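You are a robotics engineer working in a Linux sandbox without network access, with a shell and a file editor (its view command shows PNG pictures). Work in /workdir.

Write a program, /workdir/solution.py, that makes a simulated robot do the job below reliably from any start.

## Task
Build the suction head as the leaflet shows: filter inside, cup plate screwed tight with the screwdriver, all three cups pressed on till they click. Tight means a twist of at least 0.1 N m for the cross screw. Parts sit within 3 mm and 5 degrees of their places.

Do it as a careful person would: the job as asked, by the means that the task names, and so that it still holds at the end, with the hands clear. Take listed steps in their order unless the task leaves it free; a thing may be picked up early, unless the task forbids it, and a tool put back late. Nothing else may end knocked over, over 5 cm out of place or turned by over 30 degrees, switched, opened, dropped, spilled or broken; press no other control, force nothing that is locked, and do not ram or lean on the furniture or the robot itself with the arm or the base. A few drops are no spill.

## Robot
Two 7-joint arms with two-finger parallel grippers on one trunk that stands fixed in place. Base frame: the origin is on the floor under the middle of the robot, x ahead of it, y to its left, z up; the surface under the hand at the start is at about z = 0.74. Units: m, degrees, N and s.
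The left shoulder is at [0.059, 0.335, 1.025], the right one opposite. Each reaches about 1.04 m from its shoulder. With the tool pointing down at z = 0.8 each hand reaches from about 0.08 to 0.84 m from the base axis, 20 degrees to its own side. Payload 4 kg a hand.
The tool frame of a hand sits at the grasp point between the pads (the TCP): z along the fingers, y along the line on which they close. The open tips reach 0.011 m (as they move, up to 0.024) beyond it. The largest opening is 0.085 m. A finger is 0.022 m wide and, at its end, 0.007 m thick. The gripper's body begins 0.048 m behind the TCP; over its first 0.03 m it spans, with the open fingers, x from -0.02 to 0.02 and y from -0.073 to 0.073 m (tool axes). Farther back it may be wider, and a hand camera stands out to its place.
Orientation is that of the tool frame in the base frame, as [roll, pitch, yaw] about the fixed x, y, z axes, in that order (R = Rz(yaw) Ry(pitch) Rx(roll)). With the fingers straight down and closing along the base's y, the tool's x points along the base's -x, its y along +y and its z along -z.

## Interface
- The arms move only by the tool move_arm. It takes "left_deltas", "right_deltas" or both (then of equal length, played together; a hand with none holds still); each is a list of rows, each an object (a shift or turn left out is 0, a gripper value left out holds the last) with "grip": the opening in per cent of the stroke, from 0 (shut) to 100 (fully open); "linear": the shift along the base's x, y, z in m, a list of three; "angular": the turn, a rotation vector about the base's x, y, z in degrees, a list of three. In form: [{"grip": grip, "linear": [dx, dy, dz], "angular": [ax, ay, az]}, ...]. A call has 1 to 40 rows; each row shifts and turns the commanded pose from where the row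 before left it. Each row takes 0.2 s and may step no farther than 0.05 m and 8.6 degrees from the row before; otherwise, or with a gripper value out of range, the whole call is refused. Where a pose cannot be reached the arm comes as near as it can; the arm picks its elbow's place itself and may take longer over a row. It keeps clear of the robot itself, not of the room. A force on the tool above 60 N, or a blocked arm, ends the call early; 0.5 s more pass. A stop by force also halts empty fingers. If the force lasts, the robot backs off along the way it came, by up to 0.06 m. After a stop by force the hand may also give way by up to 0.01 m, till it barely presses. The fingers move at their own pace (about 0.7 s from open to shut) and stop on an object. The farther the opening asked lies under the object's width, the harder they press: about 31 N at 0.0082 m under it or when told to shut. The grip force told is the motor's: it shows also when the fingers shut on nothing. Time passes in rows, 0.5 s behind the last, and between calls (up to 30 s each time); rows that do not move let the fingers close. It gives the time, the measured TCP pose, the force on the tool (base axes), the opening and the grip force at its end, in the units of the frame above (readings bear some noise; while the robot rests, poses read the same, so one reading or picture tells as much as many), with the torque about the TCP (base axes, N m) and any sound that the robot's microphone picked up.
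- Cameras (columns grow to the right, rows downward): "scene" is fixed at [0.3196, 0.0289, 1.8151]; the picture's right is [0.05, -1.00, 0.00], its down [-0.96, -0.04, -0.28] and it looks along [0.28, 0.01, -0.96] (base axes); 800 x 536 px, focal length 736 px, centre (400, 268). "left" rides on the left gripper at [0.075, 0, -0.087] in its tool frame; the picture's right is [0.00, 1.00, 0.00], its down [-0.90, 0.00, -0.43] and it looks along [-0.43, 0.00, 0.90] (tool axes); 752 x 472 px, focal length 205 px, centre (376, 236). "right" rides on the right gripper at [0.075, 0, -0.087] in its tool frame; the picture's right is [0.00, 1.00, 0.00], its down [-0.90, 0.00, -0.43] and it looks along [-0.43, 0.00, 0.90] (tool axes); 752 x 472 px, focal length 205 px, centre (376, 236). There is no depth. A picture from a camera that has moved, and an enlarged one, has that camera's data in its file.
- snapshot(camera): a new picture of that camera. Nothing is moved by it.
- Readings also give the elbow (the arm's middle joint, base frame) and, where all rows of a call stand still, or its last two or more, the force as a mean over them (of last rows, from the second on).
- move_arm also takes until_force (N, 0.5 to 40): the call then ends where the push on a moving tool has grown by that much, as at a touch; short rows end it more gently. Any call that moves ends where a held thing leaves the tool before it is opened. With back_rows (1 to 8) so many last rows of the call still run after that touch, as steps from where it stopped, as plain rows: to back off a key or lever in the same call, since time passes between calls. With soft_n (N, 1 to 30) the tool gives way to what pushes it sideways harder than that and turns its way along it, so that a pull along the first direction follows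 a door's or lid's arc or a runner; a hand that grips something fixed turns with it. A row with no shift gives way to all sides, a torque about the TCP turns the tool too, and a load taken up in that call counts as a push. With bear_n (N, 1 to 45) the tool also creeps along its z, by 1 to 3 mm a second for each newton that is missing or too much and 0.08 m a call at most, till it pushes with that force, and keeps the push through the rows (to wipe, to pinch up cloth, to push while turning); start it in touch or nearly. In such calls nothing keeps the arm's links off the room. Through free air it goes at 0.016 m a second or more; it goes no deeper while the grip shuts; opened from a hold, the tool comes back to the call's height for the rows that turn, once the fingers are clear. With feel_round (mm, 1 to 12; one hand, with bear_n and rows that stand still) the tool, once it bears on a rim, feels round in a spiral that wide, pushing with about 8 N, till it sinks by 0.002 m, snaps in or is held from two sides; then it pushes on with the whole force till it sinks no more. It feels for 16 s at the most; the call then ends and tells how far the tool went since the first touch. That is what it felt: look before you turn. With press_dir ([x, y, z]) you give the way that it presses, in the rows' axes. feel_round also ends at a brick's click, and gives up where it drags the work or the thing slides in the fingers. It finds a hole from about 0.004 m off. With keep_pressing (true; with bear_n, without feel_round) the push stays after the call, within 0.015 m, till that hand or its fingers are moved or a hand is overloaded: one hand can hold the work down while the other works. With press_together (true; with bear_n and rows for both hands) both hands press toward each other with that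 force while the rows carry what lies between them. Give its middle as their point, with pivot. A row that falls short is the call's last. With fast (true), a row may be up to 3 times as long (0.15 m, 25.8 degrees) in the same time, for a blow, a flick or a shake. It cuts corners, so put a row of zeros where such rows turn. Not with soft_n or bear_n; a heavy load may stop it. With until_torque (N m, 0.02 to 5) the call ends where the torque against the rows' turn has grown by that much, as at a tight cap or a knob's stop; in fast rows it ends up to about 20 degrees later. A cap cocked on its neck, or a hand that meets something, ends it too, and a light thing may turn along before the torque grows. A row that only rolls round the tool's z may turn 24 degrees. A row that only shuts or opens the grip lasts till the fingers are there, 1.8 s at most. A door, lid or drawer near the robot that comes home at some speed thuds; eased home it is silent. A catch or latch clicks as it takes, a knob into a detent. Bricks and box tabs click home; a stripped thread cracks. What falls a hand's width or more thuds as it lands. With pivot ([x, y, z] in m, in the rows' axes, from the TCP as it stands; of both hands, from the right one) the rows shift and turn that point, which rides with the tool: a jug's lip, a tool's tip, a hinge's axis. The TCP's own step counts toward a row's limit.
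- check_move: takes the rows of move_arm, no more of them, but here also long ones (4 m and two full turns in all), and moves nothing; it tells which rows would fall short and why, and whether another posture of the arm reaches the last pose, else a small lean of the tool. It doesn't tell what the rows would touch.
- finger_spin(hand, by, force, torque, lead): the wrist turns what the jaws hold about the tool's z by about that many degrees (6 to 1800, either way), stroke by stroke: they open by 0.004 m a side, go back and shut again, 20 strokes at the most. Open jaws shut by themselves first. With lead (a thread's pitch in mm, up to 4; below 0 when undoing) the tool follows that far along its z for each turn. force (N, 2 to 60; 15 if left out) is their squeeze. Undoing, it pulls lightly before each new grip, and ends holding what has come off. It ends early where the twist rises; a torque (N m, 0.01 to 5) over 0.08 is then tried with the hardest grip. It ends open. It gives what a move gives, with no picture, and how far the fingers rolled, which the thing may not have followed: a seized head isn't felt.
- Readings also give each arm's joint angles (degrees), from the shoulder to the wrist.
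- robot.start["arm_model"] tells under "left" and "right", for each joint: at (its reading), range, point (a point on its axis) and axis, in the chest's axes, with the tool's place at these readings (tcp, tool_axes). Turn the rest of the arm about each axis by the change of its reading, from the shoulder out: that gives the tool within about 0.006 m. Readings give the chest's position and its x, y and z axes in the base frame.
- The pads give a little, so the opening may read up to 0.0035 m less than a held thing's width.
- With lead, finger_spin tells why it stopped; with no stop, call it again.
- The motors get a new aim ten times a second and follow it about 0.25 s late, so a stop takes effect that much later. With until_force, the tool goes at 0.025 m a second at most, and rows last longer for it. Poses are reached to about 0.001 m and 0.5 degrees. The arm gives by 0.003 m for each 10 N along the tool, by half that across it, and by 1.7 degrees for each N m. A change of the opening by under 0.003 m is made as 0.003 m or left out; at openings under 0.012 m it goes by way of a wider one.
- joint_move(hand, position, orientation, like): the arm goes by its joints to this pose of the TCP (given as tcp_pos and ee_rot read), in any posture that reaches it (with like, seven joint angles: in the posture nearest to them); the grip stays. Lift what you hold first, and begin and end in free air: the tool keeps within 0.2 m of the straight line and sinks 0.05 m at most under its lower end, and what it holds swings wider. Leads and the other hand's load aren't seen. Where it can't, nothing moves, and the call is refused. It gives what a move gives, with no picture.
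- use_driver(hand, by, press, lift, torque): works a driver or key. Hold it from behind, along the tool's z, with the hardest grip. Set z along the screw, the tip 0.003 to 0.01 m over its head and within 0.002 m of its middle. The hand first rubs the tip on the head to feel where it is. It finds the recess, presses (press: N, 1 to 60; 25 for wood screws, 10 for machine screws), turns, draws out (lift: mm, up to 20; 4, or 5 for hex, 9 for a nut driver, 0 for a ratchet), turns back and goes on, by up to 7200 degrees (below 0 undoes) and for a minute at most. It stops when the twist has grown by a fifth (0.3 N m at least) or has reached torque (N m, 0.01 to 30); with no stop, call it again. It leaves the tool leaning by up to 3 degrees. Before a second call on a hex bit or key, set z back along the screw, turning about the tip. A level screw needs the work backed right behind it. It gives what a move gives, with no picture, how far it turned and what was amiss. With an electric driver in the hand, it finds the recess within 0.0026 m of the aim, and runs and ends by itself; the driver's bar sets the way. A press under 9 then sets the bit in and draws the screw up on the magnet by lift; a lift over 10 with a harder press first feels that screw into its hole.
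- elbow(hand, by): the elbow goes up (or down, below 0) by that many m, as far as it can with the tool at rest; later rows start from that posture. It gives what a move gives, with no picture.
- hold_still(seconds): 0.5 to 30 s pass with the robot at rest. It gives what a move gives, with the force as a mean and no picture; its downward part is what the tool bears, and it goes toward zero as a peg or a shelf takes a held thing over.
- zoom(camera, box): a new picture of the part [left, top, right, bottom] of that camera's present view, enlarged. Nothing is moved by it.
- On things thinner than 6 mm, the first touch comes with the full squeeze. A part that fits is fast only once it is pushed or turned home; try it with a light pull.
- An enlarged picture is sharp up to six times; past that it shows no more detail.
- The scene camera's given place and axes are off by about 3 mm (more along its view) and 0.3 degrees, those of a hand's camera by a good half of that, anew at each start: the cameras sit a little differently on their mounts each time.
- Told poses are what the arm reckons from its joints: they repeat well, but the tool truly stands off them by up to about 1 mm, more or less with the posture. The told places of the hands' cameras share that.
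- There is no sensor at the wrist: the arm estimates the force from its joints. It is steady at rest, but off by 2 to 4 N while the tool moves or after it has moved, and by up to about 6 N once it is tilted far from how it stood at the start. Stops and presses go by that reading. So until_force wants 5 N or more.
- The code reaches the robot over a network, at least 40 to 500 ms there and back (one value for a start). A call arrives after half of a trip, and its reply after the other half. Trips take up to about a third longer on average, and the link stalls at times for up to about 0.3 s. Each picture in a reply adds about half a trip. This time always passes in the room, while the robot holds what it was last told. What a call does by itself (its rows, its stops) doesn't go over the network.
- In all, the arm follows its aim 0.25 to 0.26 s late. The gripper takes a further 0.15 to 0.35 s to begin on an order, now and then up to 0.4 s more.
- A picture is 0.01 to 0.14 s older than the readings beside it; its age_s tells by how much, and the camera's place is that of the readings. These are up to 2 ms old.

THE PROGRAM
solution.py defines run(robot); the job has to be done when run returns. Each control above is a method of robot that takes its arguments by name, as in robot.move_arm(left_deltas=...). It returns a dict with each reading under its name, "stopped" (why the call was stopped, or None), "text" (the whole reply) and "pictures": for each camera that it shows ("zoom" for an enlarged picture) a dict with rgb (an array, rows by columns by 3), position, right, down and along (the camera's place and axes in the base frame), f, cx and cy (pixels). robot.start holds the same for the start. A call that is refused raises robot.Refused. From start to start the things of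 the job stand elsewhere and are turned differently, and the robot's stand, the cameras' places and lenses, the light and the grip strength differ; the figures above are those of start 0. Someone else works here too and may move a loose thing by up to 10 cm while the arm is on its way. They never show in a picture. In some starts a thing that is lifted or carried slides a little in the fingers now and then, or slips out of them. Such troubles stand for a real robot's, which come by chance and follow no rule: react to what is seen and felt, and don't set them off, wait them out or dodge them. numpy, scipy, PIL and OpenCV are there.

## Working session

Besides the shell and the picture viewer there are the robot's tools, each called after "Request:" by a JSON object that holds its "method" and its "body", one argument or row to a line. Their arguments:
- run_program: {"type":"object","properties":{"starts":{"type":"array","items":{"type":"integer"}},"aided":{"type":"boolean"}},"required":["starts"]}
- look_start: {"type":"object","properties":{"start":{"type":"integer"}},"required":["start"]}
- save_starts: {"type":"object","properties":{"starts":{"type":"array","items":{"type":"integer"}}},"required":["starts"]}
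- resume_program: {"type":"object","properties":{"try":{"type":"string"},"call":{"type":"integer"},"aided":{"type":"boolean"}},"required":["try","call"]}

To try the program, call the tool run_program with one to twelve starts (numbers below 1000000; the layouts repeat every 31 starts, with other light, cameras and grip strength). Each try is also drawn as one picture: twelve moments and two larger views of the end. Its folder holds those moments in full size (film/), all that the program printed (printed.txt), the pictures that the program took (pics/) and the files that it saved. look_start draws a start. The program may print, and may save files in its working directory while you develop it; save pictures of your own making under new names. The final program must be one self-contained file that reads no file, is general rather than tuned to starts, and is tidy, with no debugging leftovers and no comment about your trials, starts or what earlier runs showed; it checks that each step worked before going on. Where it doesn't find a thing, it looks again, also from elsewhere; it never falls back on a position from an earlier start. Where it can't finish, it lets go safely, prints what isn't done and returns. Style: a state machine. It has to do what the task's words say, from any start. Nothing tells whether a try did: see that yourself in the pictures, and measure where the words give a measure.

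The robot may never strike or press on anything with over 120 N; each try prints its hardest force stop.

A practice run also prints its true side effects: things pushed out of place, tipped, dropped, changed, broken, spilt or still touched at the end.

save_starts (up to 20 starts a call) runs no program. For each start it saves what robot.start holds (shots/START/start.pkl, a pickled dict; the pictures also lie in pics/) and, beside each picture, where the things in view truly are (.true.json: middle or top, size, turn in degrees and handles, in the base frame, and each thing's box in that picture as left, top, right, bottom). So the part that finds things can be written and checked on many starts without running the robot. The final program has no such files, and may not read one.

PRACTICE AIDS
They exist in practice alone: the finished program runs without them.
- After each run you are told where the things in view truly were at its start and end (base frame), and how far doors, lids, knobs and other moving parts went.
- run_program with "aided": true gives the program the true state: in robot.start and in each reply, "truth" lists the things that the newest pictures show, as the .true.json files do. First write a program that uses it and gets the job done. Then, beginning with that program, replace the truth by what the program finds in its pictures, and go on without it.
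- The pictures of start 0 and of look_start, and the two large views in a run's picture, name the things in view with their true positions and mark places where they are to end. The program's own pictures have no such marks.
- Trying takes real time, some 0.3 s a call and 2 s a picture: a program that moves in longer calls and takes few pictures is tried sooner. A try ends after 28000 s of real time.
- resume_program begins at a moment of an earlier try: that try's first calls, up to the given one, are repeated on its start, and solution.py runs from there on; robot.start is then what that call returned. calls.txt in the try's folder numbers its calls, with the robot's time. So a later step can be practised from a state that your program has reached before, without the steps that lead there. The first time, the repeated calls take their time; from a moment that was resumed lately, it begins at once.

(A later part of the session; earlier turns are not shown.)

```bash
cd /workdir; cat src/40_bench*
```

```text
# -------------------------------------------------------------------- the bench

class Relief:
    """A map of how high things stand on the table, to keep hands and loads clear of them.

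    What is wholly above the ceiling counts as a roof, under which a hand may creep.
    """
    CORNER, CELL, SHAPE = np.array([0.05, -0.7]), 0.001, (1100, 1500)
    MARGINS = (0.001, 0.003, 0.006, 0.012)

    def __init__(self, solids, ceiling):
        self.solids, self.ceiling, self.maps = sorted(solids, key=lambda s: s[:, 2].max()), ceiling, {}

    def cells(self, points):
        return ((points[..., :2] - self.CORNER) / self.CELL).round().astype(np.int32)

    def height(self, points, margin=0, roofless=False):
        """The greatest height within the margin round each point."""
        if (margin, roofless) not in self.maps:
            image = np.full(self.SHAPE, TABLE, np.float32)
            for solid in self.solids:
                if not roofless or solid[:, 2].min() < self.ceiling:
                    corners = cv2.convexHull(self.cells(solid)[:, ::-1].copy())
                    cv2.fillConvexPoly(image, corners, float(max(TABLE, solid[:, 2].max())))
            self.maps[margin, roofless] = cv2.dilate(image, disc(margin / self.CELL))
        cells = np.clip(self.cells(points), 0, np.array(self.SHAPE) - 1)
        return self.maps[margin, roofless][cells[..., 0], cells[..., 1]]

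    def free(self, points, margin, creeping):
        """Which of the points keep this margin from all that stands on the table."""
        z = points[..., 2] + 1e-4
        free = z >= self.height(points, margin)
        return free | (z < self.ceiling - margin) & (z >= self.height(points, margin, True)) if creeping else free

    def roofed(self, points, margin):
        """Those of the points that have the roof over them, give or take the margin."""
        low = points[points[:, 2] < self.ceiling - margin]
        return low[self.height(low, margin) > self.height(low, margin, True)]

    def lift(self, points, clearance):
        """How far the points have to rise to clear all that stands near them."""
        return float((self.height(points, self.MARGINS[-1]) + clearance - points[:, 2]).max())

    def shows(self, thing, eye):
        """Whether nearly all of a thing can be seen from the eye."""
        rays = np.linspace(np.vstack(thing.solids)[::5], eye, 80)[3:]
        return np.mean(self.free(rays, self.MARGINS[0], True).all(axis=0)) > 0.9

    def room(self, points, creeping=False):
        """The widest of the margins that all the points keep."""
        return max(itertools.takewhile(lambda margin: self.free(points, margin, creeping).all(), self.MARGINS), default=0.0)


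def best_place(view, tint, marks, gaps, z, xs, ys, yaws):
    """The level pose at which the marks show this tint and the gaps do not, and how well."""
    image, best = np.clip(view.tint(tint), 0, 0.8), (pose(), -1.0)
    grid = np.stack([*np.meshgrid(xs, ys), np.full((len(ys), len(xs)), z)], axis=-1)

    def mean_at(points):
        pixels = [view.project(grid + p).astype(np.float32) for p in points]
        return np.mean([cv2.remap(image, uv[..., 0], uv[..., 1], cv2.INTER_LINEAR) for uv in pixels], axis=0)

    for yaw in yaws:
        match = mean_at(marks @ turn(Z, yaw).T) - mean_at(gaps @ turn(Z, yaw).T)
        if match.max() > best[1]:
            best = pose(grid[np.unravel_index(match.argmax(), match.shape)], turn(Z, yaw)), float(match.max())
    return best


def likely_poses(views, tint, marks, around, reach, doubt, face_up):
    """Of many random poses near a point, those at which the marks show this tint most in all the pictures."""
    R = Rotation.random(int(8e7 * reach ** 2), 0).as_matrix()
    R = R[R[:, 2, 2] > 0] if face_up else R
    places = around + np.random.default_rng(0).uniform(-reach, reach, (len(R), 3))
    points, votes = marks @ R.transpose(0, 2, 1) + places[:, None], 0
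    for view in views:
        image, scale = np.clip(view.tint(tint), 0, 1), view.scale(around)
        image = smooth(image, 0.6 * doubt * scale) - smooth(image, 2.5 * doubt * scale)
        pixels = np.clip(view.project(points), 0, view.size - 1).astype(int)
        votes = votes + image[pixels[..., 1], pixels[..., 0]].mean(axis=1)
    return [pose(places[i], R[i]) for i in np.argsort(-votes)[:200]]


def find_housing(view):
    """The pose of the housing's top, known by its red seal and its holes."""
    T, match = best_place(view, "red", ring(0.0222, 0, n=16), np.vstack([ring(r, 0, n=8) for r in (0.015, 0.029)]),
                          TABLE + HOUSING_TOP, np.arange(0.35, 0.8, 0.0015), np.arange(-0.35, 0.45, 0.0015), [0])
    if match < 0.15:
        raise Setback("the housing is not to be seen")
    return fit([view], [("red", SEAL), ("dark", TAPPED_HOLES)], T, (0.002, 0.002, 0), (0, 0, 2), rounds=5)[0]


def find_leaflet(view):
    T, match = best_place(view, "blue", LEAFLET_PRINT, LEAFLET_PRINT + 0.025 * Y, TABLE,
                          np.arange(0.7, 1.1, 0.004), np.arange(-0.4, 0.55, 0.004), np.arange(-24, 25, 3))
    if match < 0.3:
        raise Setback("the leaflet is not to be seen")
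    return T


class Bench:
    """What is known of the work place: the fixtures, the head so far, and the loose things."""
    LEAST_QUALITY = {AIR_FILTER: 0.45, CUP_PLATE: 0.45, SCREW: 0.44, SUCTION_CUP: 0.45, DRIVER: 0.35}

    def __init__(self, housing, leaflet):
        self.housing, self.leaflet = housing, leaflet
        self.mounted, self.loose, self.misses = [], [], []

    def all(self, kind):
        return [thing for thing in self.loose if thing.kind is kind]

    def built_in(self, kind):
        return [thing for thing in self.mounted if thing.kind is kind]

    def unseen(self, kind):
        return kind.count - len(self.built_in(kind)) - len(self.all(kind))

    def forget(self, thing):
        self.loose = [other for other in self.loose if other is not thing]

    def note(self, thing):
        """Lists a thing that fits its picture, in place of one at its spot or else of the one seen longest ago."""
        if thing.quality < self.LEAST_QUALITY[thing.kind]:
            return False
        for other in self.all(thing.kind):
            if apart(other.middle, thing.middle) < 0.6 * thing.kind.radius:
                self.forget(other)
        self.loose.append(thing)
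        if self.unseen(thing.kind) < 0:
            self.forget(self.all(thing.kind)[0])
        return True

    def seats(self, kind):
        """The poses in which the parts of a kind belong; the screws as they stand before they are driven."""
        places = {AIR_FILTER: [-FILTER_DEPTH * Z], CUP_PLATE: [0 * Z], SCREW: SCREW_HOLES, SUCTION_CUP: NIPPLES + CUP_SEAT * Z}
        return [self.housing @ pose(place) for place in places[kind]]

    def free_seats(self, kind):
        return [seat for seat in self.seats(kind)
                if all(apart(origin(seat), thing.middle) > 0.02 for thing in self.built_in(kind))]

    def fixed_solids(self):
        return moved(self.housing, BASE_PLATE + HOUSING + RACK + PEGS) + moved(self.leaflet, LEAFLET) \
            + [s for thing in self.mounted for s in thing.solids]

    def relief(self, without=None, more=()):
        loose = [s for thing in self.loose if thing is not without for s in thing.solids]
        return Relief([*self.fixed_solids(), *loose, *more], origin(self.housing)[2] - 0.001)

    def tops(self, kind):
        """The solids on which a thing may rest: the low ones, and those of the head."""
        if not self.built_in(CUP_PLATE):
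            head = HOUSING[:1]
        else:
            head = TRIANGLE + BOSS + [ring(0.002, LOOSE_CUP, c) for c in NIPPLES if kind is SUCTION_CUP]
        return moved(self.housing, BASE_PLATE + RACK), moved(self.housing, head)

    def floors(self, kind, point):
        """The levels on which a thing may rest at this place."""
        def inside(solid):
            return cv2.pointPolygonTest(cv2.convexHull(solid[:, :2].astype(np.float32)), point[:2].tolist(), True)

        low, high = self.tops(kind)
        leeway = 0.002 if kind is SCREW else 0.006
        levels = {round(solid[:, 2].max(), 4) for solid in low + high if inside(solid) > -leeway}
        return levels if any(inside(solid) > leeway for solid in low) else levels | {TABLE}

    def footings(self, kind, view, point):
        """Where a thing may rest that seems to be at this point over the table."""
        height, pixel = point[2] - TABLE, view.project(point)
        levels = {round(solid[:, 2].max(), 4) for tops in self.tops(kind) for solid in tops} | {TABLE}
        feet = {level: view.at_height(pixel, level + height) - height * Z for level in sorted(levels)}
        return [foot for level, foot in feet.items() if level in self.floors(kind, foot)]

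    def on_table(self, point):
        return np.all(np.abs(point - origin(self.housing))[:2] < TABLE_HALF)

    def bare_levels(self, view):
        """For each pixel the height of the bare, level surface that it shows; 0 on and near all else."""
        tops = sum(self.tops(SCREW), [])
        details = RACK_HOLES + (PLATE_HOLES + PIN_HOLE if self.built_in(CUP_PLATE) else TAPPED_HOLES + SEAL + PIN)
        solids = self.fixed_solids() + moved(raised(self.housing, 1e-4), details) \
            + [s for thing in self.loose if thing.kind is not SCREW for s in thing.solids]
        levels = np.full(view.size[::-1], TABLE, np.float32)
        for solid in sorted(solids, key=lambda s: s[:, 2].max()):
            levels[view.cover([solid])] = 0
            if any(np.array_equal(solid, top) for top in tops):
                levels[view.cover([solid[solid[:, 2] > solid[:, 2].max() - 1e-4]])] = solid[:, 2].max()
        levels[view.cover(view.hidden)] = 0
        margin = disc(0.0025 * view.scale(view.at_height((view.size - 1) / 2, TABLE)))
        return levels * (cv2.erode(levels, margin) == cv2.dilate(levels, margin))

    def recognise(self, kind, view, guesses, doubt, before=None):
        """The resting thing that fits the picture best; in doubt it lies or stands as it was seen before.

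        A guess is a footing and a hint of the direction.
        """
        def merit(thing):
            return thing.quality + (0.08 if before and abs(before.axis[2] - thing.axis[2]) < 0.5 else 0)

        poses = [before.pose] if before else []
        for foot, hint in guesses:
            if kind in (AIR_FILTER, SCREW, SUCTION_CUP):
                poses.append(kind.standing(foot))
            if kind in (SCREW, SUCTION_CUP):
                poses.append(kind.upended(foot))
            if kind is CUP_PLATE:
                poses += [kind.standing(foot, hint + a) for a in (0, 120, 240)]
            else:
                poses += [kind.lying(foot, a) for a in ([hint] if kind is DRIVER else range(0, 360, 45))]
        twist = 3 if kind in (CUP_PLATE, DRIVER) else 15
        rough = sorted((self.refit(Thing(kind, T), view, doubt, twist, 3, 64) for T in poses), key=merit)
        best = max(self.rated([self.refit(thing, view, doubt / 2, twist / 3) for thing in rough[-3:]], [view]), key=merit)
        return best if view.share(np.vstack(best.solids)) > 0.6 else Thing(kind, best.pose, 0.0)

    def recognise_leaning(self, level, views):
        """The thing, tilted any way, that fits pictures from several sides best; level is how it seemed to rest."""
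        kind, to_middle = level.kind, pose(level.kind.length / 2 * Z)
        looks = [(name, moved(inverse(to_middle), solids)) for name, solids in self.looks(level)]
        name, solids = ("green", moved(inverse(to_middle), GREEN_ENDS)) if kind is DRIVER else looks[0]
        marks, doubt = np.array([solid.mean(axis=0) for solid in solids]), min(kind.radius / 4, 0.007)
        starts = likely_poses(views, name, marks, level.middle, min(kind.radius, 0.07), doubt, kind in (CUP_PLATE, AIR_FILTER))
        leeway = np.array([[doubt] * 3, [min(15, np.degrees(doubt / kind.radius) * 1.5)] * 3])
        rough = sorted((fit(views, looks, T, *leeway, rounds=2, tries=64) for T in starts), key=lambda r: -r[1])
        fine = [fit(views, looks, T, *leeway / 2, rounds=5) for T, _ in rough[:8]]
        return self.settled(max(self.rated([Thing(kind, T @ inverse(to_middle), quality) for T, quality in fine], views),
                                key=lambda thing: thing.quality))

    def settled(self, thing):
        """Heights are hard to measure: a thing that was fitted as nearly resting level does so."""
        kind, ends = thing.kind, np.outer([0, thing.kind.length], Z)
        degrees, distance = (14, 0.007) if kind in (SCREW, DRIVER) else (3, 0.004)
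        for floor in self.floors(kind, thing.middle):
            foot, yaw = np.append(thing.middle[:2], floor), bearing(thing.pose[:3, 0])
            for T in (kind.lying(foot, bearing(thing.axis)), kind.standing(foot, yaw), kind.upended(foot)):
                if angle(T[:3, 2], thing.axis) < degrees and np.abs(apply(T - thing.pose, ends)).max() < distance:
                    return Thing(kind, T, thing.quality)
        return thing

    def looks(self, thing):
        on_rack = abs(thing.floor - TABLE - RACK_TOP) < 0.002
        return SCREW_ON_WOOD if thing.kind is SCREW and on_rack else thing.kind.looks

    def rated(self, things, views):
        """The fitted things; as outlines alone do not tell a screw, half of its quality is its contrast."""
        if things[0].kind is not SCREW:
            return things
        grounds = [(view, self.bare_levels(view) > 0) for view in views]
        return [Thing(SCREW, t.pose, (t.quality + np.mean([self.contrast(t, *g) for g in grounds])) / 2) for t in things]

    def contrast(self, screw, view, bare):
        """How much more a screw's pixels look like a screw than the bare ones round them."""
        image, scale = view.shade(self.looks(screw)[0][0]), view.scale(screw.middle)
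        inside = view.cover(screw.solids)
        around = grown(inside, 0.004 * scale) & ~grown(inside, 0.0015 * scale) & bare
        if not around.any() or not inside.any():
            return 0.0
        return float(image[inside].mean() - image[around].mean()) * min(1.0, bare[inside].mean() / 0.6)

    def refit(self, thing, view, doubt, twist, rounds=4, tries=160):
        """Fits a thing that rests on a level surface anew."""
        kind, looks = thing.kind, self.looks(thing)
        if kind is not CUP_PLATE and not thing.lies:
            return Thing(kind, *fit([view], looks, thing.pose, (doubt, doubt, 0), rounds=rounds, tries=tries))
        to_middle = pose(kind.length / 2 * Z)
        looks = [(name, moved(inverse(to_middle), solids)) for name, solids in looks]
        frame = axes(Z, X if thing.upright else thing.axis)
        T, quality = fit([view], looks, thing.pose @ to_middle, (doubt, doubt, 0),
                         (0, twist / 2 if kind is SUCTION_CUP else 0, twist), frame, rounds=rounds, tries=tries)
        return Thing(kind, T @ inverse(to_middle), quality)

    def coloured_spots(self, view, passed_over):
        """What may be a filter, plate, cup or screwdriver in a picture: its kind and guesses of its place."""
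        known = [s for thing in self.built_in(SUCTION_CUP) + passed_over for s in thing.solids]
        free = ~grown(view.cover(known + view.hidden + moved(self.leaflet, LEAFLET)), 3)

        def spots(mask, height, least, most):
            return [p for p in view.spots(mask & free, TABLE + height, least, most) if self.on_table(p)][:6]

        rack = grown(view.cover(moved(self.housing, RACK + PEGS)), 5)
        warm = view.tint("orange") > np.where(rack, 0.72, 0.3)
        brass = spots((view.tint("brass") > 0.35) & ~rack, 0.015, 0.004, 0.013)
        green = spots(view.tint("green") > 0.4, 0.017, 0.005, 0.02)
        found = [(SUCTION_CUP, [(p, None)]) for p in spots(view.tint("blue") > 0.5, 0.028, 0.009, 0.03)]
        found += [(AIR_FILTER, [(p, None)]) for p in spots(warm, 0.025, 0.011, 0.026)]
        found.append((CUP_PLATE, [((a + b) / 2 + 0.029 * np.cross(Z, unit(b - a)), bearing(b - a) - 90)
                                  for a, b in itertools.permutations(brass, 2) if 0.07 < apart(a, b) < 0.12]))
        found.append((DRIVER, [(a - 0.012 * unit(b - a), bearing(b - a))
                               for a, b in itertools.permutations(green, 2) if abs(apart(a, b) - 0.079) < 0.012]))
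        found = [(kind, [(foot, hint) for point, hint in guesses for foot in self.footings(kind, view, point)])
                 for kind, guesses in found if len(self.built_in(kind)) < kind.count]
        return [(kind, guesses) for kind, guesses in found if guesses]

    def small_marks(self, view):
        """The footings of what may be a screw in an enlarged picture, the strongest mark first."""
        scale, levels = view.scale(view.at_height((view.size - 1) / 2, TABLE)), self.bare_levels(view)
        grey, bare = view.shade("grey"), levels > 0
        ground = smooth(grey * bare, 0.002 * scale) / smooth(bare, 0.002 * scale).clip(0.01)
        detail = np.minimum(np.abs(smooth(grey, 0.0005 * scale) / ground.clip(0.1) - 1), 0.12)
        marks, plain = smooth(detail * bare, 0.004 * scale), smooth(detail, 2) < 0.02
        peaks = (marks == cv2.dilate(marks, disc(0.006 * scale))) & (marks > 0.018) & bare
        found = []
        for v, u in sorted(np.argwhere(peaks), key=lambda peak: -marks[peak[0], peak[1]]):
            foot = view.at_height((u, v), levels[v, u] + 0.004) - 0.004 * Z
            around = foot + ring(0.019, 0, n=24)
            if self.on_table(foot) and view.shows(around).all():
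                us, vs = view.project(around).round().astype(int).T
                if (plain & bare)[vs, us].sum() >= max(4, 0.7 * bare[vs, us].sum()):
                    found.append(foot)
        return found
```

```bash
cd /workdir; cat src/50_planner*
```

```text
# --------------------------------------------------------------------- planning

HOVER, CLIMB = 0.05, 1.5
ROOM_COST = {0.012: 0, 0.006: 1, 0.003: 3, 0.001: 7, 0.0: np.inf}

# Where to grip the lying screwdriver: place along it, span, cost.
BLADE_GRIPS = [(0.085, 0.006, 0), (0.07, 0.006, 3), (0.055, 0.006, 5), (0.04, 0.006, 7)]
HANDLE_GRIPS = [(0.15, 0.031, 0), (0.165, 0.031, 1), (0.18, 0.031, 3), (0.19, 0.031, 6)]

# Ways to pinch a lying screw: slant to its axis, place along it, span, cost; and its inset in the pads, cost.
SCREW_PINCHES = [(0, 0.0157, 0.011, 0), (0, 0.005, 0.011, 6), (15, 0.0157, 0.013, 2), (30, 0.012, 0.016, 2),
                 (45, 0.0105, 0.018, 4), (60, 0.0095, 0.019, 5), (75, 0.009, 0.019, 6), (90, 0.009, 0.019, 6)]
SCREW_INSETS = [(0.008, 0), (0.004, 1.5), (-0.004, 1.5), (0.001, 10), (-0.001, 10)]


@dataclass
class Grasp:
    """A way to take a thing: the tool's pose, the span between the fingers, and their play as they come."""
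    pose: np.ndarray
    span: float
    play: float
    cost: float
    creeps: bool = False
    arm: Arm = None

    @property
    def opening(self):
        return self.span + self.play

    def before(self, height):
        """The pose from which the hand comes: straight down, or along its fingers if it creeps under a roof."""
        return backed(self.pose, 1.5 * height) if self.creeps else raised(self.pose, height)


def hovers(arm, grasp):
    """Whether the hand stands over a grasp, ready to go down."""
    return near(arm.pose, arm.within_reach(grasp.before(HOVER)), 0.015, 20)


def lookout(arm, point, yaw, relief):
    """The tool pose at a point for a look downward, or as much higher as the bench asks."""
    T = pose(point, tool_axes(yaw))
    return arm.within_reach(raised(T, max(0, relief.lift(apply(T, arm.points()), 0.015))))


def flight(arm, goals, relief, least):
    """Waypoints through the goals that clear the bench and keep the least height over the table; a load stays low."""
    poses, points = [arm.pose] + arm.path(goals, 0.008, 3), arm.points()
    lifts = np.array([max(relief.lift(p, 0.016), TABLE + least - p[:, 2].min()) for p in (apply(T, points) for T in poses)])
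    level = np.array([origin(T)[2] for T in poses])
    heights = level + (lifts if arm.load else np.maximum(lifts, 0))
    heights[[0, -1]] = np.maximum(heights, level)[[0, -1]]
    way = np.cumsum([0] + [apart(origin(a), origin(b)) + difference(a, b)[1] / 1000 for a, b in zip(poses, poses[1:])])
    heights = (heights - CLIMB * np.abs(way[:, None] - way)).max(axis=1)
    heights = np.minimum(np.maximum.accumulate(heights), np.maximum.accumulate(heights[::-1])[::-1])
    corners = cv2.approxPolyDP(np.float32([way, heights]).T.copy(), 0.003, False)[:, 0, 0]
    stations = [np.argmin([sum(difference(T, goal)) for T in poses]) for goal in goals[:-1]]
    kept = sorted({0, *stations, *np.abs(way - corners[:, None]).argmin(axis=1), len(poses) - 1})
    return [arm.within_reach(raised(poses[i], heights[i] - level[i])) for i in kept]


def hold_of(T, thing):
    """How a thing sits in a hand at pose T. The x axis of a turned part is taken to point toward the wrist."""
    hold = inverse(T) @ thing.pose
    return hold if thing.kind is CUP_PLATE else pose(origin(hold), axes(hold[:3, 2], 0.01 * X - Z))


def plain_grasps(thing, at, span, more_cost=0.0):
    """Grasps across the axis of a standing or lying thing, so far along it."""
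    kind, standing, spot = thing.kind, not thing.lies, thing.along(at)
    tilt = swing(Z, thing.axis * np.sign(thing.axis[2])) if standing else np.eye(3)
    yaws = range(0, 360, 15) if standing else bearing(thing.axis) + np.array([0, 180])
    steep = thing.upright or kind is DRIVER
    pitches = range(-30, 31, 10) if steep else range(-50, 51, 10)
    floor = thing.floor
    for yaw, pitch in itertools.product(yaws, pitches):
        T = pose(spot, tilt @ tool_axes(yaw) @ turn(Y, pitch))
        T = backed(T, fingertip(span) - kind.grip_depth)
        T = raised(T, max(0, floor + 0.003 - apply(T, pad(span))[:, 2].min()))
        for play, cost in ((0.016, 0), (0.008, 2)):
            yield Grasp(T, span, play, more_cost + cost + abs(pitch) / (6 if steep else 25))


def pinch(point, floor, yaw, pitch, inset):
    """The tool pose with the fingertips just over the floor and the point this far inside the pads.

    The inset is counted from the pads' edge on the tool's -x side, or from the other edge if below 0.
    """
    R = tool_axes(yaw) @ turn(Y, pitch)
    outline = pad(SCREW.width) @ R.T
    low = outline[:, 2].min()
    a, b, level = outline[:-1], outline[1:], low + 0.0045
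    cut = (a[:, 2] < level) != (b[:, 2] < level)
    edges = a[cut] + (b - a)[cut] * ((level - a[cut, 2]) / (b - a)[cut, 2])[:, None]
    spot = edges[1 if inset > 0 else 0] + inset * unit(edges[0] - edges[1])
    return pose([*(point - spot)[:2], floor + 0.001 - low], R)


def head_grasps(screw):
    """Grasps on a lying screw's head that leave its shank free."""
    head, floor = screw.along(SCREW.grip_at), screw.middle[2] - SCREW.lying_height
    for pitch, (play, cost) in itertools.product(range(0, 51, 10), ((0.007, 0), (0.004, 2))):
        yield Grasp(pinch(head, floor, bearing(-screw.axis), -pitch, 0.0035), SCREW.width, play, cost + pitch / 10)


def any_screw_grasps(screw):
    """Grasps that are only good for moving a screw: across it, aslant, or end to end."""
    floor = screw.middle[2] - SCREW.lying_height
    for (slant, at, span, cost), (inset, risk) in itertools.product(SCREW_PINCHES, SCREW_INSETS):
        for yaw, pitch in itertools.product({slant, 180 - slant, 180 + slant, -slant % 360}, range(-50, 51, 10)):
            T = pinch(screw.along(at), floor, bearing(screw.axis) + yaw, pitch, inset)
            for play, more in ((0.007, 0), (0.004, 2)):
                yield Grasp(T, span, play, cost + risk + more + abs(pitch) / 20)


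def shank_grasps(screw):
    """Grasps on a screw that stands on its head, aslant so that it can be laid down."""
    for yaw, pitch in itertools.product(range(0, 360, 15), range(-40, 41, 10)):
        T = backed(pose(screw.along(0.005), tool_axes(yaw) @ turn(Y, pitch)), fingertip(0.006) - 0.004)
        yield Grasp(T, 0.006, 0.012, (40 - abs(pitch)) / 10)


def grasps_on(thing, for_good):
    """The ways to take a thing: for good, or just to move it to another place."""
    kind = thing.kind
    if kind is DRIVER:
        grips = BLADE_GRIPS if for_good else BLADE_GRIPS + HANDLE_GRIPS
        return [grasp for grip in grips for grasp in plain_grasps(thing, *grip)]
    if kind is AIR_FILTER and not thing.upright:
        return [] if for_good else plain_grasps(thing, kind.length / 2, kind.width)
    if kind is not SCREW or thing.upright:
        return plain_grasps(thing, kind.grip_at, kind.width)
    if for_good:
        return head_grasps(thing) if thing.lies else []
    if not thing.lies:
        return shank_grasps(thing)
    return [*any_screw_grasps(thing), *plain_grasps(thing, kind.grip_at, kind.width, 12)]


def awkwardness(arm, T, opening, relief, creeping=False):
    """How tight a tool pose is for reach and room; infinite if it cannot be taken."""
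    strain = arm.strain(T)
    if np.isinf(strain):
        return strain
    local = hand_points(round(opening, 3))
    sag = 0.06 * (fingertip(opening) - local[:, 2:])
    return strain + ROOM_COST[relief.room(apply(T, local) - sag * Z, creeping)]


def best_goal(arm, hold, opening, goals, relief, limit=np.inf):
    """Of the goals (a pose of the load and its cost), the best one: its whole cost, and the load's pose."""
    best, release = (limit, None), inverse(hold)
    for goal, cost in goals:
        if cost < best[0]:
            cost += awkwardness(arm, goal @ release, opening, relief)
            best = (cost, goal) if cost < best[0] else best
    return best


def best_grasp(arms, thing, grasps, goals, relief, tried, limit=np.inf):
    """The grasp that takes the thing to one of the goals with the least cost under the limit, or None."""
    grasps, rated = list(grasps), []
    if len(relief.roofed(thing.middle + ring(0.02, 0), 0.012)):
        grasps += [replace(grasp, cost=grasp.cost + 5, creeps=True) for grasp in grasps]
    for grasp, arm in itertools.product(grasps, arms):
        cost = grasp.cost + awkwardness(arm, grasp.pose, grasp.opening, relief, grasp.creeps)
        if cost < limit and grasp.creeps:
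            cost += awkwardness(arm, grasp.before(HOVER), grasp.opening, relief) / 2
        if cost < limit:
            cost += 4 * sum(near(grasp.pose, T, 0.012, 20) for T in tried) + difference(arm.pose, grasp.pose)[1] / 180
            rated.append(replace(grasp, cost=cost - 3 * hovers(arm, grasp), arm=arm))
    best = None
    for grasp in sorted(rated, key=lambda g: g.cost)[:80]:
        if grasp.cost < limit:
            hold = hold_of(grasp.pose, thing)
            cost, goal = best_goal(grasp.arm, hold, grasp.opening, goals, relief, limit - grasp.cost)
            if goal is not None:
                limit = grasp.cost + cost
                best = replace(grasp, cost=limit)
    return best


def spun(seats):
    """Goals for a round part: the seats, turned any way."""
    return [(seat @ pose(R=turn(Z, a)), 0) for seat in seats for a in range(0, 360, 15)]


def spare_places(kind, relief, side):
    """Goals just over bare table that both hands reach; a screw is best left pointing at the arm on this side."""
    grid = [np.array([x, y, TABLE]) for x in np.arange(0.34, 0.53, 0.03) for y in np.arange(-0.2, 0.33, 0.04)]
    around = np.vstack([ring(r + kind.radius, 0) for r in (-kind.radius, 0, 0.02, 0.04, 0.06)])
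    free = [p for p in grid if relief.height(p + around, 0.012).max() < TABLE + 0.001]
    goals = []
    for point, a in itertools.product(sorted(free, key=lambda p: apart(p, (0.44, 0.06)))[:2], range(0, 360, 15)):
        foot = point + 0.003 * Z
        if kind is SCREW:
            cost, tip_raised = abs(wrap(a + 35 * side)) / 40, pose(point + 0.016 * Z, axes(heading(a) - 0.45 * Z, Z))
            goals += [(kind.lying(foot, a), cost), (tip_raised, cost + 8), (kind.standing(foot, a), 14), (kind.upended(foot, a), 22)]
        else:
            goals.append((kind.standing(foot, a), 0))
        if kind is AIR_FILTER:
            goals.append((kind.upended(foot, a), 0))
        if kind in (AIR_FILTER, SUCTION_CUP):
            goals.append((kind.lying(foot, a), 12 + abs(wrap(a - 180)) / 40))
    return sorted(goals, key=lambda goal: goal[1])
```

```bash
cd /workdir; cat src/60_hands*
```

```text
# ----------------------------------------------------------- finding and handling

STROKE_TURN = 270

# From the housing's top: where the left hand looks from (x, y, z, yaw), and the spots that are searched for screws.
LOOKOUTS = ((0.0, 0.12, 0.02, 270), (-0.09, 0.09, 0.02, 30), (0.0, 0.1, 0.14, 170), (-0.15, 0.2, 0.14, 30))
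TILES = sorted(box((-0.33, -0.11, 0.11, 0.3), (-0.45, -0.2, 0.08, 0.36), [-HOUSING_TOP]), key=np.linalg.norm)


class Worker:
    """The skills that the job's steps are made of: to find, take, carry, set in and put down."""

    def __init__(self, robot):
        readings = dict(robot.start)
        self.left, self.right = self.arms = [Arm(robot, name, readings) for name in ("left", "right")]
        self.scene = Camera(robot, "scene")
        self.bench, self.upset, self.tried, self.homes = None, False, [], {}

    def other(self, arm):
        return self.right if arm is self.left else self.left

    # Getting about

    def travel(self, arm, goal, alone=True):
        """Takes a hand to a pose by the lowest way that clears the bench."""
        if near(arm.pose, goal, 0.003, 2):
            return
        if alone:
            self.park(self.other(arm))
        if arm.parked and arm.parking:
            arm.go(*arm.retreat[arm.parking - 1::-1])
        relief, points = self.bench.relief(), arm.points()
        aside = pose([0.45, 0.15 * arm.side, 0.9], tool_axes(120 * arm.side))
        routes = [[], [aside]] if arm.load else [[], arm.retreat[:1], [aside]]
        for by_way_of, least in itertools.product(routes, (0.03, 0.07, 0.12, 0.18)):
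            way = flight(arm, [*by_way_of, goal], relief, least)
            cruise = arm.path(way, 0.012, 4)[len(arm.path(way[:1], 0.012, 4)) - 1:]
            if all(relief.room(apply(raised(T, -0.012), points)) == 0.012 for T in cruise) and arm.can_follow(way + [goal]):
                return arm.go(*way, goal, step=0.015 if arm.load else 0.045)
        raise Setback(f"the {arm.name} hand has no clear way")

    def hover(self, arm, point, yaw):
        self.travel(arm, lookout(arm, point, yaw, self.bench.relief()))

    def lift_off(self, arm, height):
        """Lifts a hand; if it or its load is under the head's overhang, it is drawn out first."""
        relief = self.bench.relief()
        for steps in range(10):
            roofed = relief.roofed(apply(arm.pose, arm.points()), 0.006)
            if not len(roofed):
                break
            outward = unit((roofed.mean(axis=0) - origin(self.bench.housing)) * [1, 1, 0])
            arm.go(shifted(arm.pose, 0.012 * outward) if steps else backed(arm.pose, 0.02), step=0.006)
        arm.lift(height, step=0.008)

    def park(self, *arms):
        for arm in arms or self.arms:
            if not arm.parked:
                self.travel(arm, arm.retreat[0], alone=False)
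            if not arm.parked:
                arm.go(*arm.retreat[:arm.parking + 1])

    # Finding

    def overview(self, point=None, radius=None):
        return self.scene.look(point, radius, hidden=self.left.solids + self.right.solids)

    def scan(self, look, passed_over):
        """Notes the loose things that one camera shows; look(point, radius) takes its pictures.

        After a setback a thing may have fallen any way, so what is newly seen is inspected.
        """
        bench, whole, new = self.bench, look(), []
        for kind, guesses in bench.coloured_spots(whole, passed_over):
            known = [t for t in bench.all(kind) if any(apart(t.middle, foot) < 0.008 for foot, _ in guesses)]
            if known:
                bench.note(known[0])
            elif not passed_over or bench.unseen(kind):
                middle = np.mean([foot for foot, _ in guesses], axis=0) + 0.02 * Z
                new.append(bench.recognise(kind, look(middle, kind.radius + 0.03), guesses, 0.007))
                bench.note(new[-1])
        examined = [screw.middle for screw in bench.all(SCREW)] + bench.misses
        for tile in apply(bench.housing, TILES):
            if bench.unseen(SCREW) and angle(tile - whole.position, -Z) < 55:
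                for foot in bench.small_marks(look(tile, 0.16))[:5]:
                    if bench.unseen(SCREW) and all(apart(foot, p) > 0.01 for p in examined):
                        examined.append(foot)
                        screw = bench.recognise(SCREW, look(foot, 0.03), [(foot, None)], 0.003)
                        if all(apart(screw.middle, miss) > 0.01 for miss in bench.misses):
                            new.append(screw)
                            bench.note(screw)
        for thing in sorted(new, key=lambda thing: -thing.quality):
            likely = thing.quality > (0.36 if thing.kind is SCREW else 0.0)
            if self.upset and likely and (thing in bench.loose or bench.unseen(thing.kind)):
                self.inspect(thing)

    def sees(self, arm, thing):
        return self.bench.relief(thing).shows(thing, origin(arm.pose @ arm.camera.place))

    def vantages(self, arm, thing):
        """Tool poses over a thing, or else beside it, turned step by step, from which the hand's camera sees it."""
        over, relief, others = thing.middle + 0.08 * Z, self.bench.relief(), self.bench.relief(thing)
        yaws = arm.posture(pose(over, tool_axes(0)))[3] + np.arange(-120, 121, 20)
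        for beside in (0, 0.05, 0.09):
            poses = [lookout(arm, over - beside * heading(yaw), yaw, relief) for yaw in yaws]
            good = [T for T in poses if others.shows(thing, origin(T @ arm.camera.place))]
            if len(good) > 3:
                break
        return good or poses

    def inspect(self, thing):
        """Looks at a thing from three sides, and notes it as it truly sits."""
        arm = min(self.arms, key=lambda arm: apart(arm.shoulder, thing.middle))
        arm.grip(STROKE)
        poses, views = self.vantages(arm, thing), []
        for i in sorted({0, len(poses) // 2, len(poses) - 1}):
            with suppress(Setback):
                self.travel(arm, poses[i])
                views.append(arm.look(thing.middle, 1.4 * thing.kind.radius + 0.018))
        leaning = self.bench.recognise_leaning(thing, views) if len(views) > 1 else thing
        if leaning.quality > Bench.LEAST_QUALITY[thing.kind]:
            self.bench.forget(thing)
            self.bench.note(leaning)

    def survey(self):
        """Finds the loose things with the scene camera and, while some are missing, with the hands' cameras."""
        self.park()
        self.scan(self.overview, [])
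        for (x, y, z, yaw), arm in itertools.product(LOOKOUTS, self.arms):
            if any(self.bench.unseen(kind) for kind in KINDS):
                self.hover(arm, origin(self.bench.housing) + [x, y * arm.side, z], yaw * arm.side)
                self.scan(arm.look, list(self.bench.loose))
        self.upset = False

    def find(self, kind):
        self.survey()
        if not self.bench.all(kind):
            self.bench.misses = []
            raise Setback(f"no {kind.name} is to be seen")
        return self.bench.all(kind)

    def look_again(self, arm, thing):
        """A close look at a thing under the hand, from another side if it is hidden; returns it as it now lies."""
        kind = thing.kind
        if not self.sees(arm, thing):
            self.travel(arm, min(self.vantages(arm, thing), key=lambda T: difference(arm.pose, T)[1]))
        hint = bearing(thing.pose[:3, 0] if kind is CUP_PLATE else thing.axis)
        floors = [floor for floor in self.bench.floors(kind, thing.middle) if abs(floor - thing.floor) < 0.02]
        guesses = [(np.append(thing.middle[:2], floor), hint) for floor in floors or [thing.floor]]
        self.bench.forget(thing)
        seen = self.bench.recognise(kind, arm.look(thing.middle, kind.radius + 0.012), guesses, 0.004, thing)
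        if not self.bench.note(seen):
            self.bench.misses.append(thing.middle)
            raise Setback(f"the {kind.name} is not where it was")
        return seen

    def confirm(self, kind, seats):
        """Looks which of these seats hold their part, and records those; returns whether the kind is complete."""
        if seats:
            self.hover(self.left, apply(self.bench.housing, 0.08 * Z if kind is SCREW else [-0.05, 0, 0.13]), 180)
        self.bench.mounted = [thing for thing in self.bench.mounted if thing.kind is not kind]
        for seat in seats:
            view = self.left.look(apply(seat, kind.length / 2 * Z), kind.radius + 0.025)
            seen, quality = fit([view], SEATED_LOOKS[kind], seat, (0.002, 0.002, 0), rounds=5)
            if quality > Bench.LEAST_QUALITY[kind] and apart(origin(seen), origin(seat)) < 0.003:
                self.bench.mounted.append(Thing(kind, seat))
        return not self.bench.free_seats(kind)

    # Taking

    def plan(self, thing, goals, arms, for_good=True, limit=np.inf, more=()):
        """The best grasp that brings a thing to one of the goals: for good, or just to another place."""
        return best_grasp(arms, thing, grasps_on(thing, for_good), goals, self.bench.relief(thing, more), self.tried, limit)

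    def take(self, thing, plan):
        """Takes a thing by the grasp that plan(thing) gives; returns the arm, or None if there is no grasp."""
        for looks in range(4):
            grasp = plan(thing)
            if not grasp:
                return None
            arm = grasp.arm
            if looks and hovers(arm, grasp):
                break
            try:
                if abs(arm.opening - grasp.opening) > 0.002:
                    arm.grip(grasp.opening)
                self.travel(arm, arm.within_reach(grasp.before(HOVER)))
            except Setback:
                self.tried.append(grasp.pose)
                raise
            if looks == 0 or looks < 3 and self.sees(arm, thing):
                thing = self.look_again(arm, thing)
        self.tried.append(grasp.pose)
        self.close_on(thing, grasp)
        self.homes.setdefault(thing.kind, thing.pose)
        self.lift_off(arm, 0.02)
        return arm

    def close_on(self, thing, grasp):
        arm, kind = grasp.arm, thing.kind
        if abs(arm.opening - grasp.opening) > 0.002:
            arm.grip(grasp.opening)
        arm.go_exactly(grasp.before(HOVER - 0.005))
        self.bench.forget(thing)
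        arm.move(grasp.pose, step=0.004, until_force=10)
        if origin(arm.pose)[2] > origin(grasp.pose)[2] + 0.004:
            raise Setback(f"the fingers met something on their way to the {kind.name}")
        rise = 0.0
        if kind is SCREW and thing.lies and arm.lower(0.004, 5, 0.001):
            rise = origin(arm.pose)[2] + 0.001 - origin(grasp.pose)[2]
            arm.lift(0.001)
        arm.go_exactly(raised(grasp.pose, rise))
        hold = hold_of(raised(arm.pose, -rise), thing)
        arm.grip(0)
        least, most = (0.005, 0.021) if kind is SCREW else (0.55 * grasp.span, grasp.span + 0.003)
        if not least < arm.opening < most:
            arm.grip(grasp.opening)
            raise Setback(f"the fingers did not close on the {kind.name}")
        arm.load = Thing(kind, shifted(hold, -apply(hold, kind.grip_at * Z)[1] * Y))

    def check_load(self, arm):
        """Measures how the load sits in the fingers; returns the picture."""
        kind = arm.load.kind
        view = arm.look(arm.held.along(0.3 * kind.length), kind.radius + 0.02)
        pivot = pose(arm.load.along(kind.grip_at))
        squeeze = np.diag([1, min(1, arm.opening / kind.width) if kind is SUCTION_CUP else 1, 1, 1])
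        looks = [(name, moved(squeeze @ inverse(pivot) @ arm.load.pose, solids))
                 for name, solids in HELD_LOOKS.get(kind, kind.looks)]
        shift = np.array((0.0015, 0.0007, 0.0002) if kind is SCREW else (0.002, 0.0007, 0.0015))
        T, quality = max((fit([view], looks, arm.pose @ pivot, k * shift, k * np.array((1, 3, 2.5)), arm.pose[:3, :3], rounds=5)
                          for k in (0.5, 1, 1.5)), key=lambda result: result[1])
        arm.load = Thing(kind, inverse(arm.pose) @ T @ inverse(pivot) @ arm.load.pose, quality)
        if quality < 0.33:
            raise Setback(f"the {kind.name} sits askew in the fingers")
        return view

    # Giving up the load

    def choose_goal(self, arm, goals):
        _, goal = best_goal(arm, arm.load.pose, max(arm.opening, arm.load.kind.width) + 0.006, goals, self.bench.relief())
        if goal is None:
            raise Setback(f"the {arm.load.kind.name} cannot be brought to its place as it is held")
        return goal

    def bring(self, arm, goal, height, marks=None):
        """Carries the load to this height over the goal; returns the goal as the marks round it show it there."""
        self.travel(arm, raised(goal @ inverse(arm.load.pose), height))
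        view = self.check_load(arm)
        if not marks:
            return goal
        sight = unit(origin(goal) - view.position)
        seen, quality = fit([view], marks, goal, (0.002 * sight[2] ** 2, 0.002, 0), frame=axes(Z, sight),
                            hidden=arm.held.solids, rounds=5)
        return seen if quality > 0.35 else goal

    def set_in(self, arm, goal, depth, slack, offsets):
        """Lowers the load into a seat of this depth till it is within the slack of the goal, trying each offset."""
        for offset in offsets:
            seat = shifted(goal, offset) @ inverse(arm.load.pose)
            arm.go_exactly(raised(seat, depth + 0.003))
            arm.lower(depth + 0.006)
            if origin(arm.pose)[2] < origin(seat)[2] + slack:
                return
            arm.lift(origin(seat)[2] + depth + 0.003 - origin(arm.pose)[2], step=0.004)
        raise Setback(f"the {arm.load.kind.name} does not go in")

    def release(self, arm, play=0.008):
        """Opens the fingers a little and lifts them off."""
        arm.let_go(max(arm.opening, arm.load.kind.width) + play)
        arm.lift(HOVER, step=0.01)

    def put_down(self, arm, goals):
        goal = self.choose_goal(arm, goals)
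        self.travel(arm, raised(goal @ inverse(arm.load.pose), 0.02))
        arm.lower(0.033)
        self.release(arm)

    def at_home(self, thing):
        """Whether this is the screwdriver, lying where it was found."""
        if thing.kind is not DRIVER:
            return False
        home = Thing(DRIVER, self.homes.get(DRIVER, thing.pose))
        return apart(thing.middle, home.middle) < 0.03 and angle(thing.axis, home.axis) < 12

    def resting_places(self, kind, side):
        """Goals at which to leave a thing; for the screwdriver, where it was found or on bare table just beside."""
        if kind is not DRIVER:
            return spare_places(kind, self.bench.relief(), side)
        home, relief = raised(self.homes[DRIVER], 0.003), self.bench.relief(*self.bench.all(DRIVER))
        line = apply(home, np.linspace(0 * Z, DRIVER.length * Z, 30))
        return [(shifted(home, offset), 300 * np.linalg.norm(offset)) for offset in probing(0.007, 3)
                if not offset.any() or relief.height(line + offset, 0.012).max() < TABLE + 0.001]

    def move_aside(self, thing, side):
        """Moves a thing to a place where it can be taken well; returns whether it could."""
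        places = self.resting_places(thing.kind, side)
        arm = self.take(thing, lambda seen: self.plan(seen, places, self.arms, for_good=False))
        if arm:
            self.put_down(arm, places)
        return bool(arm)

    def fetch(self, kind, goals, arms=None):
        """Takes a thing so that it can go to one of the goals, moving awkward ones or their neighbours first."""
        arms = arms or self.arms
        side = min(arms, key=lambda arm: apart(arm.shoulder, origin(goals[0][0]))).side
        for limit in (9, 14, 19, np.inf):
            things = self.find(kind)
            plans = [(grasp.cost, i) for i, thing in enumerate(things) if (grasp := self.plan(thing, goals, arms, limit=limit))]
            if plans:
                arm = self.take(things[min(plans)[1]], lambda seen: self.plan(seen, goals, arms, limit=limit + 3))
                if arm:
                    return arm
                continue
            neighbours = [t for t in self.bench.loose if t.kind is not kind
                          and any(apart(t.middle, thing.middle) < t.kind.radius + 0.06 for thing in things)]
            any(self.move_aside(thing, side) for thing in things + neighbours if not self.at_home(thing))
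        for thing in self.bench.all(kind):
            self.bench.forget(thing)
            self.bench.misses.append(thing.middle)
        raise Setback(f"there is no way to take the {kind.name}")

    def hand_over(self, giver, hold, width):
        """The other hand takes the screwdriver, to hold it in this way where it is so wide."""
        taker = self.other(giver)
        taker.grip(width + 0.025)
        self.travel(taker, backed(giver.held.pose @ inverse(hold), 0.08), alone=False)
        view = taker.look(giver.held.middle, 0.1)
        to_middle = pose(0.11 * Z)
        looks = [(name, moved(inverse(to_middle), solids)) for name, solids in HELD_LOOKS[DRIVER]]
        starts = [giver.pose @ pose([x, 0, z]) @ giver.load.pose @ to_middle for x, z, _ in probing(0.006, 2)]
        seen, quality = best_fit(starts, lambda T: fit([view], looks, T, (0.0015, 0.0015, 0.001), (1.3, 1.3, 0),
                                                       T[:3, :3], giver.solids[:6], rounds=5), 0.42)
        if quality < 0.3:
            raise Setback("the screwdriver does not show where it should be held")
        grasp = seen @ inverse(to_middle) @ inverse(hold)
        taker.go_exactly(backed(grasp, 0.06))
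        taker.move(grasp, step=0.004, until_force=8)
        if not near(taker.pose, grasp, 0.004, 3):
            taker.go(backed(taker.pose, 0.08))
            raise Setback("the fingers met the screwdriver too early")
        taker.grip(0)
        if not 0.75 * width < taker.opening < 1.3 * width:
            taker.grip(width + 0.025)
            taker.go(backed(taker.pose, 0.08))
            raise Setback("the fingers did not close on the screwdriver")
        taker.load = Thing(DRIVER, hold)
        giver.let_go(giver.opening + 0.025)
        giver.go(backed(giver.pose, 0.09), step=0.02)

    # Cups

    def push_home(self, arm, seat):
        """Presses on a loose cup with the shut fingers."""
        arm.grip(0)
        rim = apply(raised(seat, LOOSE_CUP - CUP_SEAT), SUCTION_CUP.length * Z)
        touches = [backed(pose(rim, tool_axes(yaw) @ turn(Y, pitch)), fingertip(0))
                   for pitch in (0, -10, 10, -20, 20) for yaw in range(0, 360, 15)]
        touch = min(touches, key=lambda T: arm.strain(T) + angle(T[:3, 2], -Z) / 5 + difference(arm.pose, T)[1] / 90)
        self.travel(arm, raised(touch, 0.005))
        arm.lower(0.025)
        arm.press(origin(touch)[2] - 0.02)
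        arm.lift(HOVER)

    def straighten(self, arm, seat, grasp):
        """Sets a cup upright, as it has some play on its nipple; returns whether it stands straight."""
        for _ in range(5):
            arm.grip(SUCTION_CUP.width + 0.013)
            self.travel(arm, raised(grasp, HOVER))
            view = arm.look(apply(seat, 0.02 * Z), 0.04)
            seen, quality = fit([view], SUCTION_CUP.looks, seat, (0.0003, 0.0003, 0.0005), (4, 4, 0), rounds=5)
            if quality < 0.35 or angle(seen[:3, 2], Z) < 2.3:
                return quality >= 0.35
            lean = SUCTION_CUP.grip_at * seen[:3, 2] * [1, 1, 0]
            arm.go_exactly(shifted(grasp, lean + 0.025 * Z))
            arm.lower(0.025, 10, 0.004)
            arm.grip(0)
            arm.go(shifted(arm.pose, -lean - 0.0015 * unit(lean)), step=0.002)
        arm.grip(SUCTION_CUP.width + 0.013)
        return False

    # Driving

    def driver_axes(self, arm, head):
        """How to hold the screwdriver at a stroke's start: upright, or leaning as far as the arm's length asks."""
        boss = apply(self.bench.housing, (BOSS_TOP + 0.015) * Z)
        toward = np.cross(Z, unit((arm.shoulder - head) * [1, 1, 0]))
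        yaw = arm.posture(pose(head + 0.16 * Z, tool_axes(0)))[3] + STROKE_TURN / 2 + 5
        R = tool_axes(yaw) @ arm.load.pose[:3, :3]
        for lean in range(12):
            leaning = swing(R[:, 2], turn(toward, lean) @ Z) @ R
            poses = [pose(boss, leaning)] + [pose(head, leaning @ turn(Z, -a)) for a in range(0, STROKE_TURN + 1, 45)]
            if all(arm.posture(T @ inverse(arm.load.pose))[0] < 0.725 for T in poses):
                break
        return leaning

    def find_bit(self, arm, R):
        """Measures where the bit is: by a touch on the plate's boss, and in a picture with the boss behind it."""
        boss = apply(self.bench.housing, BOSS_TOP * Z)
        self.travel(arm, pose(boss + 0.012 * Z, R) @ inverse(arm.load.pose))
        for _ in range(3):
            if not arm.lower(0.025, 5, 0.001):
                raise Setback("the bit does not touch the plate")
            excess = origin(arm.held.pose)[2] - boss[2]
            arm.load = Thing(DRIVER, arm.load.pose @ pose(-excess * Z))
            if abs(excess) < 0.0006:
                break
        arm.lift(0.01)
        view = arm.look(origin(arm.held.pose), 0.03)
        starts = [arm.pose @ pose(slide * X) @ arm.load.pose @ pose(R=turn(Z, spin))
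                  for slide in (0, -0.004, 0.004, -0.008, 0.008, -0.012, 0.012) for spin in (0, 45)]
        seen, quality = best_fit(starts, lambda T: fit([view], [("dark", WINGS)], T, (0.002, 0.0015, 0), (0, 0, 20),
                                                       arm.pose[:3, :3], moved(T, BLADE)), 0.65)
        if quality < 0.4:
            raise Setback("the bit does not show where it should be")
        tip = apply(inverse(arm.pose), origin(seen))
        arm.load = Thing(DRIVER, pose(tip, swing(arm.load.axis, arm.load.along(0.165) - tip) @ arm.load.pose[:3, :3]))

    def set_bit(self, arm, head, R):
        """Lowers the bit into the recess of the screw head at this point."""
        arm.go(*[pose(head + height * Z, R) @ inverse(arm.load.pose) for height in (0.022, 0.005)], step=0.012)
        arm.rest()
        miss = (head - origin(arm.held.pose)) * [1, 1, 0]
        if np.linalg.norm(miss) > 0.0005:
            arm.go(shifted(arm.pose, miss - 0.001 * Z))
        arm.lower(0.016, 5, 0.001)

    def find_head(self, arm, seat):
        """The top of the screw that stands in this seat, as the driving hand sees it, or None."""
        top = apply(seat, SCREW.length * Z)
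        self.find_bit(arm, self.driver_axes(arm, top))
        self.travel(arm, pose(top + 0.035 * Z, self.driver_axes(arm, top)) @ inverse(arm.load.pose))
        seen, quality = fit([arm.look(top, 0.03)], SEATED_LOOKS[SCREW], seat, (0.002, 0.002, 0),
                            hidden=arm.held.solids, rounds=5)
        return apply(seen, SCREW.length * Z) if quality > 0.48 else None

    def drive(self, arm, head):
        """Drives the screw whose head stood at this point, stroke by stroke, till it is down and the twist rises."""
        def left_to_go():
            return origin(arm.held.pose)[2] - (head[2] - RECESS - SCREW_TRAVEL)

        least = SCREW_TRAVEL
        for _ in range(14):
            self.find_bit(arm, self.driver_axes(arm, head))
            R = self.driver_axes(arm, head)
            self.set_bit(arm, head, R)
            risen = arm.twist(head, R[:, 2], STROKE_TURN, 8.2 if min(least, left_to_go()) > 0.0016 else 3.0)
            least = min(least, left_to_go())
            tight = risen and left_to_go() < 0.0012 and arm.twist(head, R[:, 2], 24, 2.0)
            arm.lift(0.03, step=0.006)
            if tight:
                return
        raise Setback("the screw does not get tight")
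```

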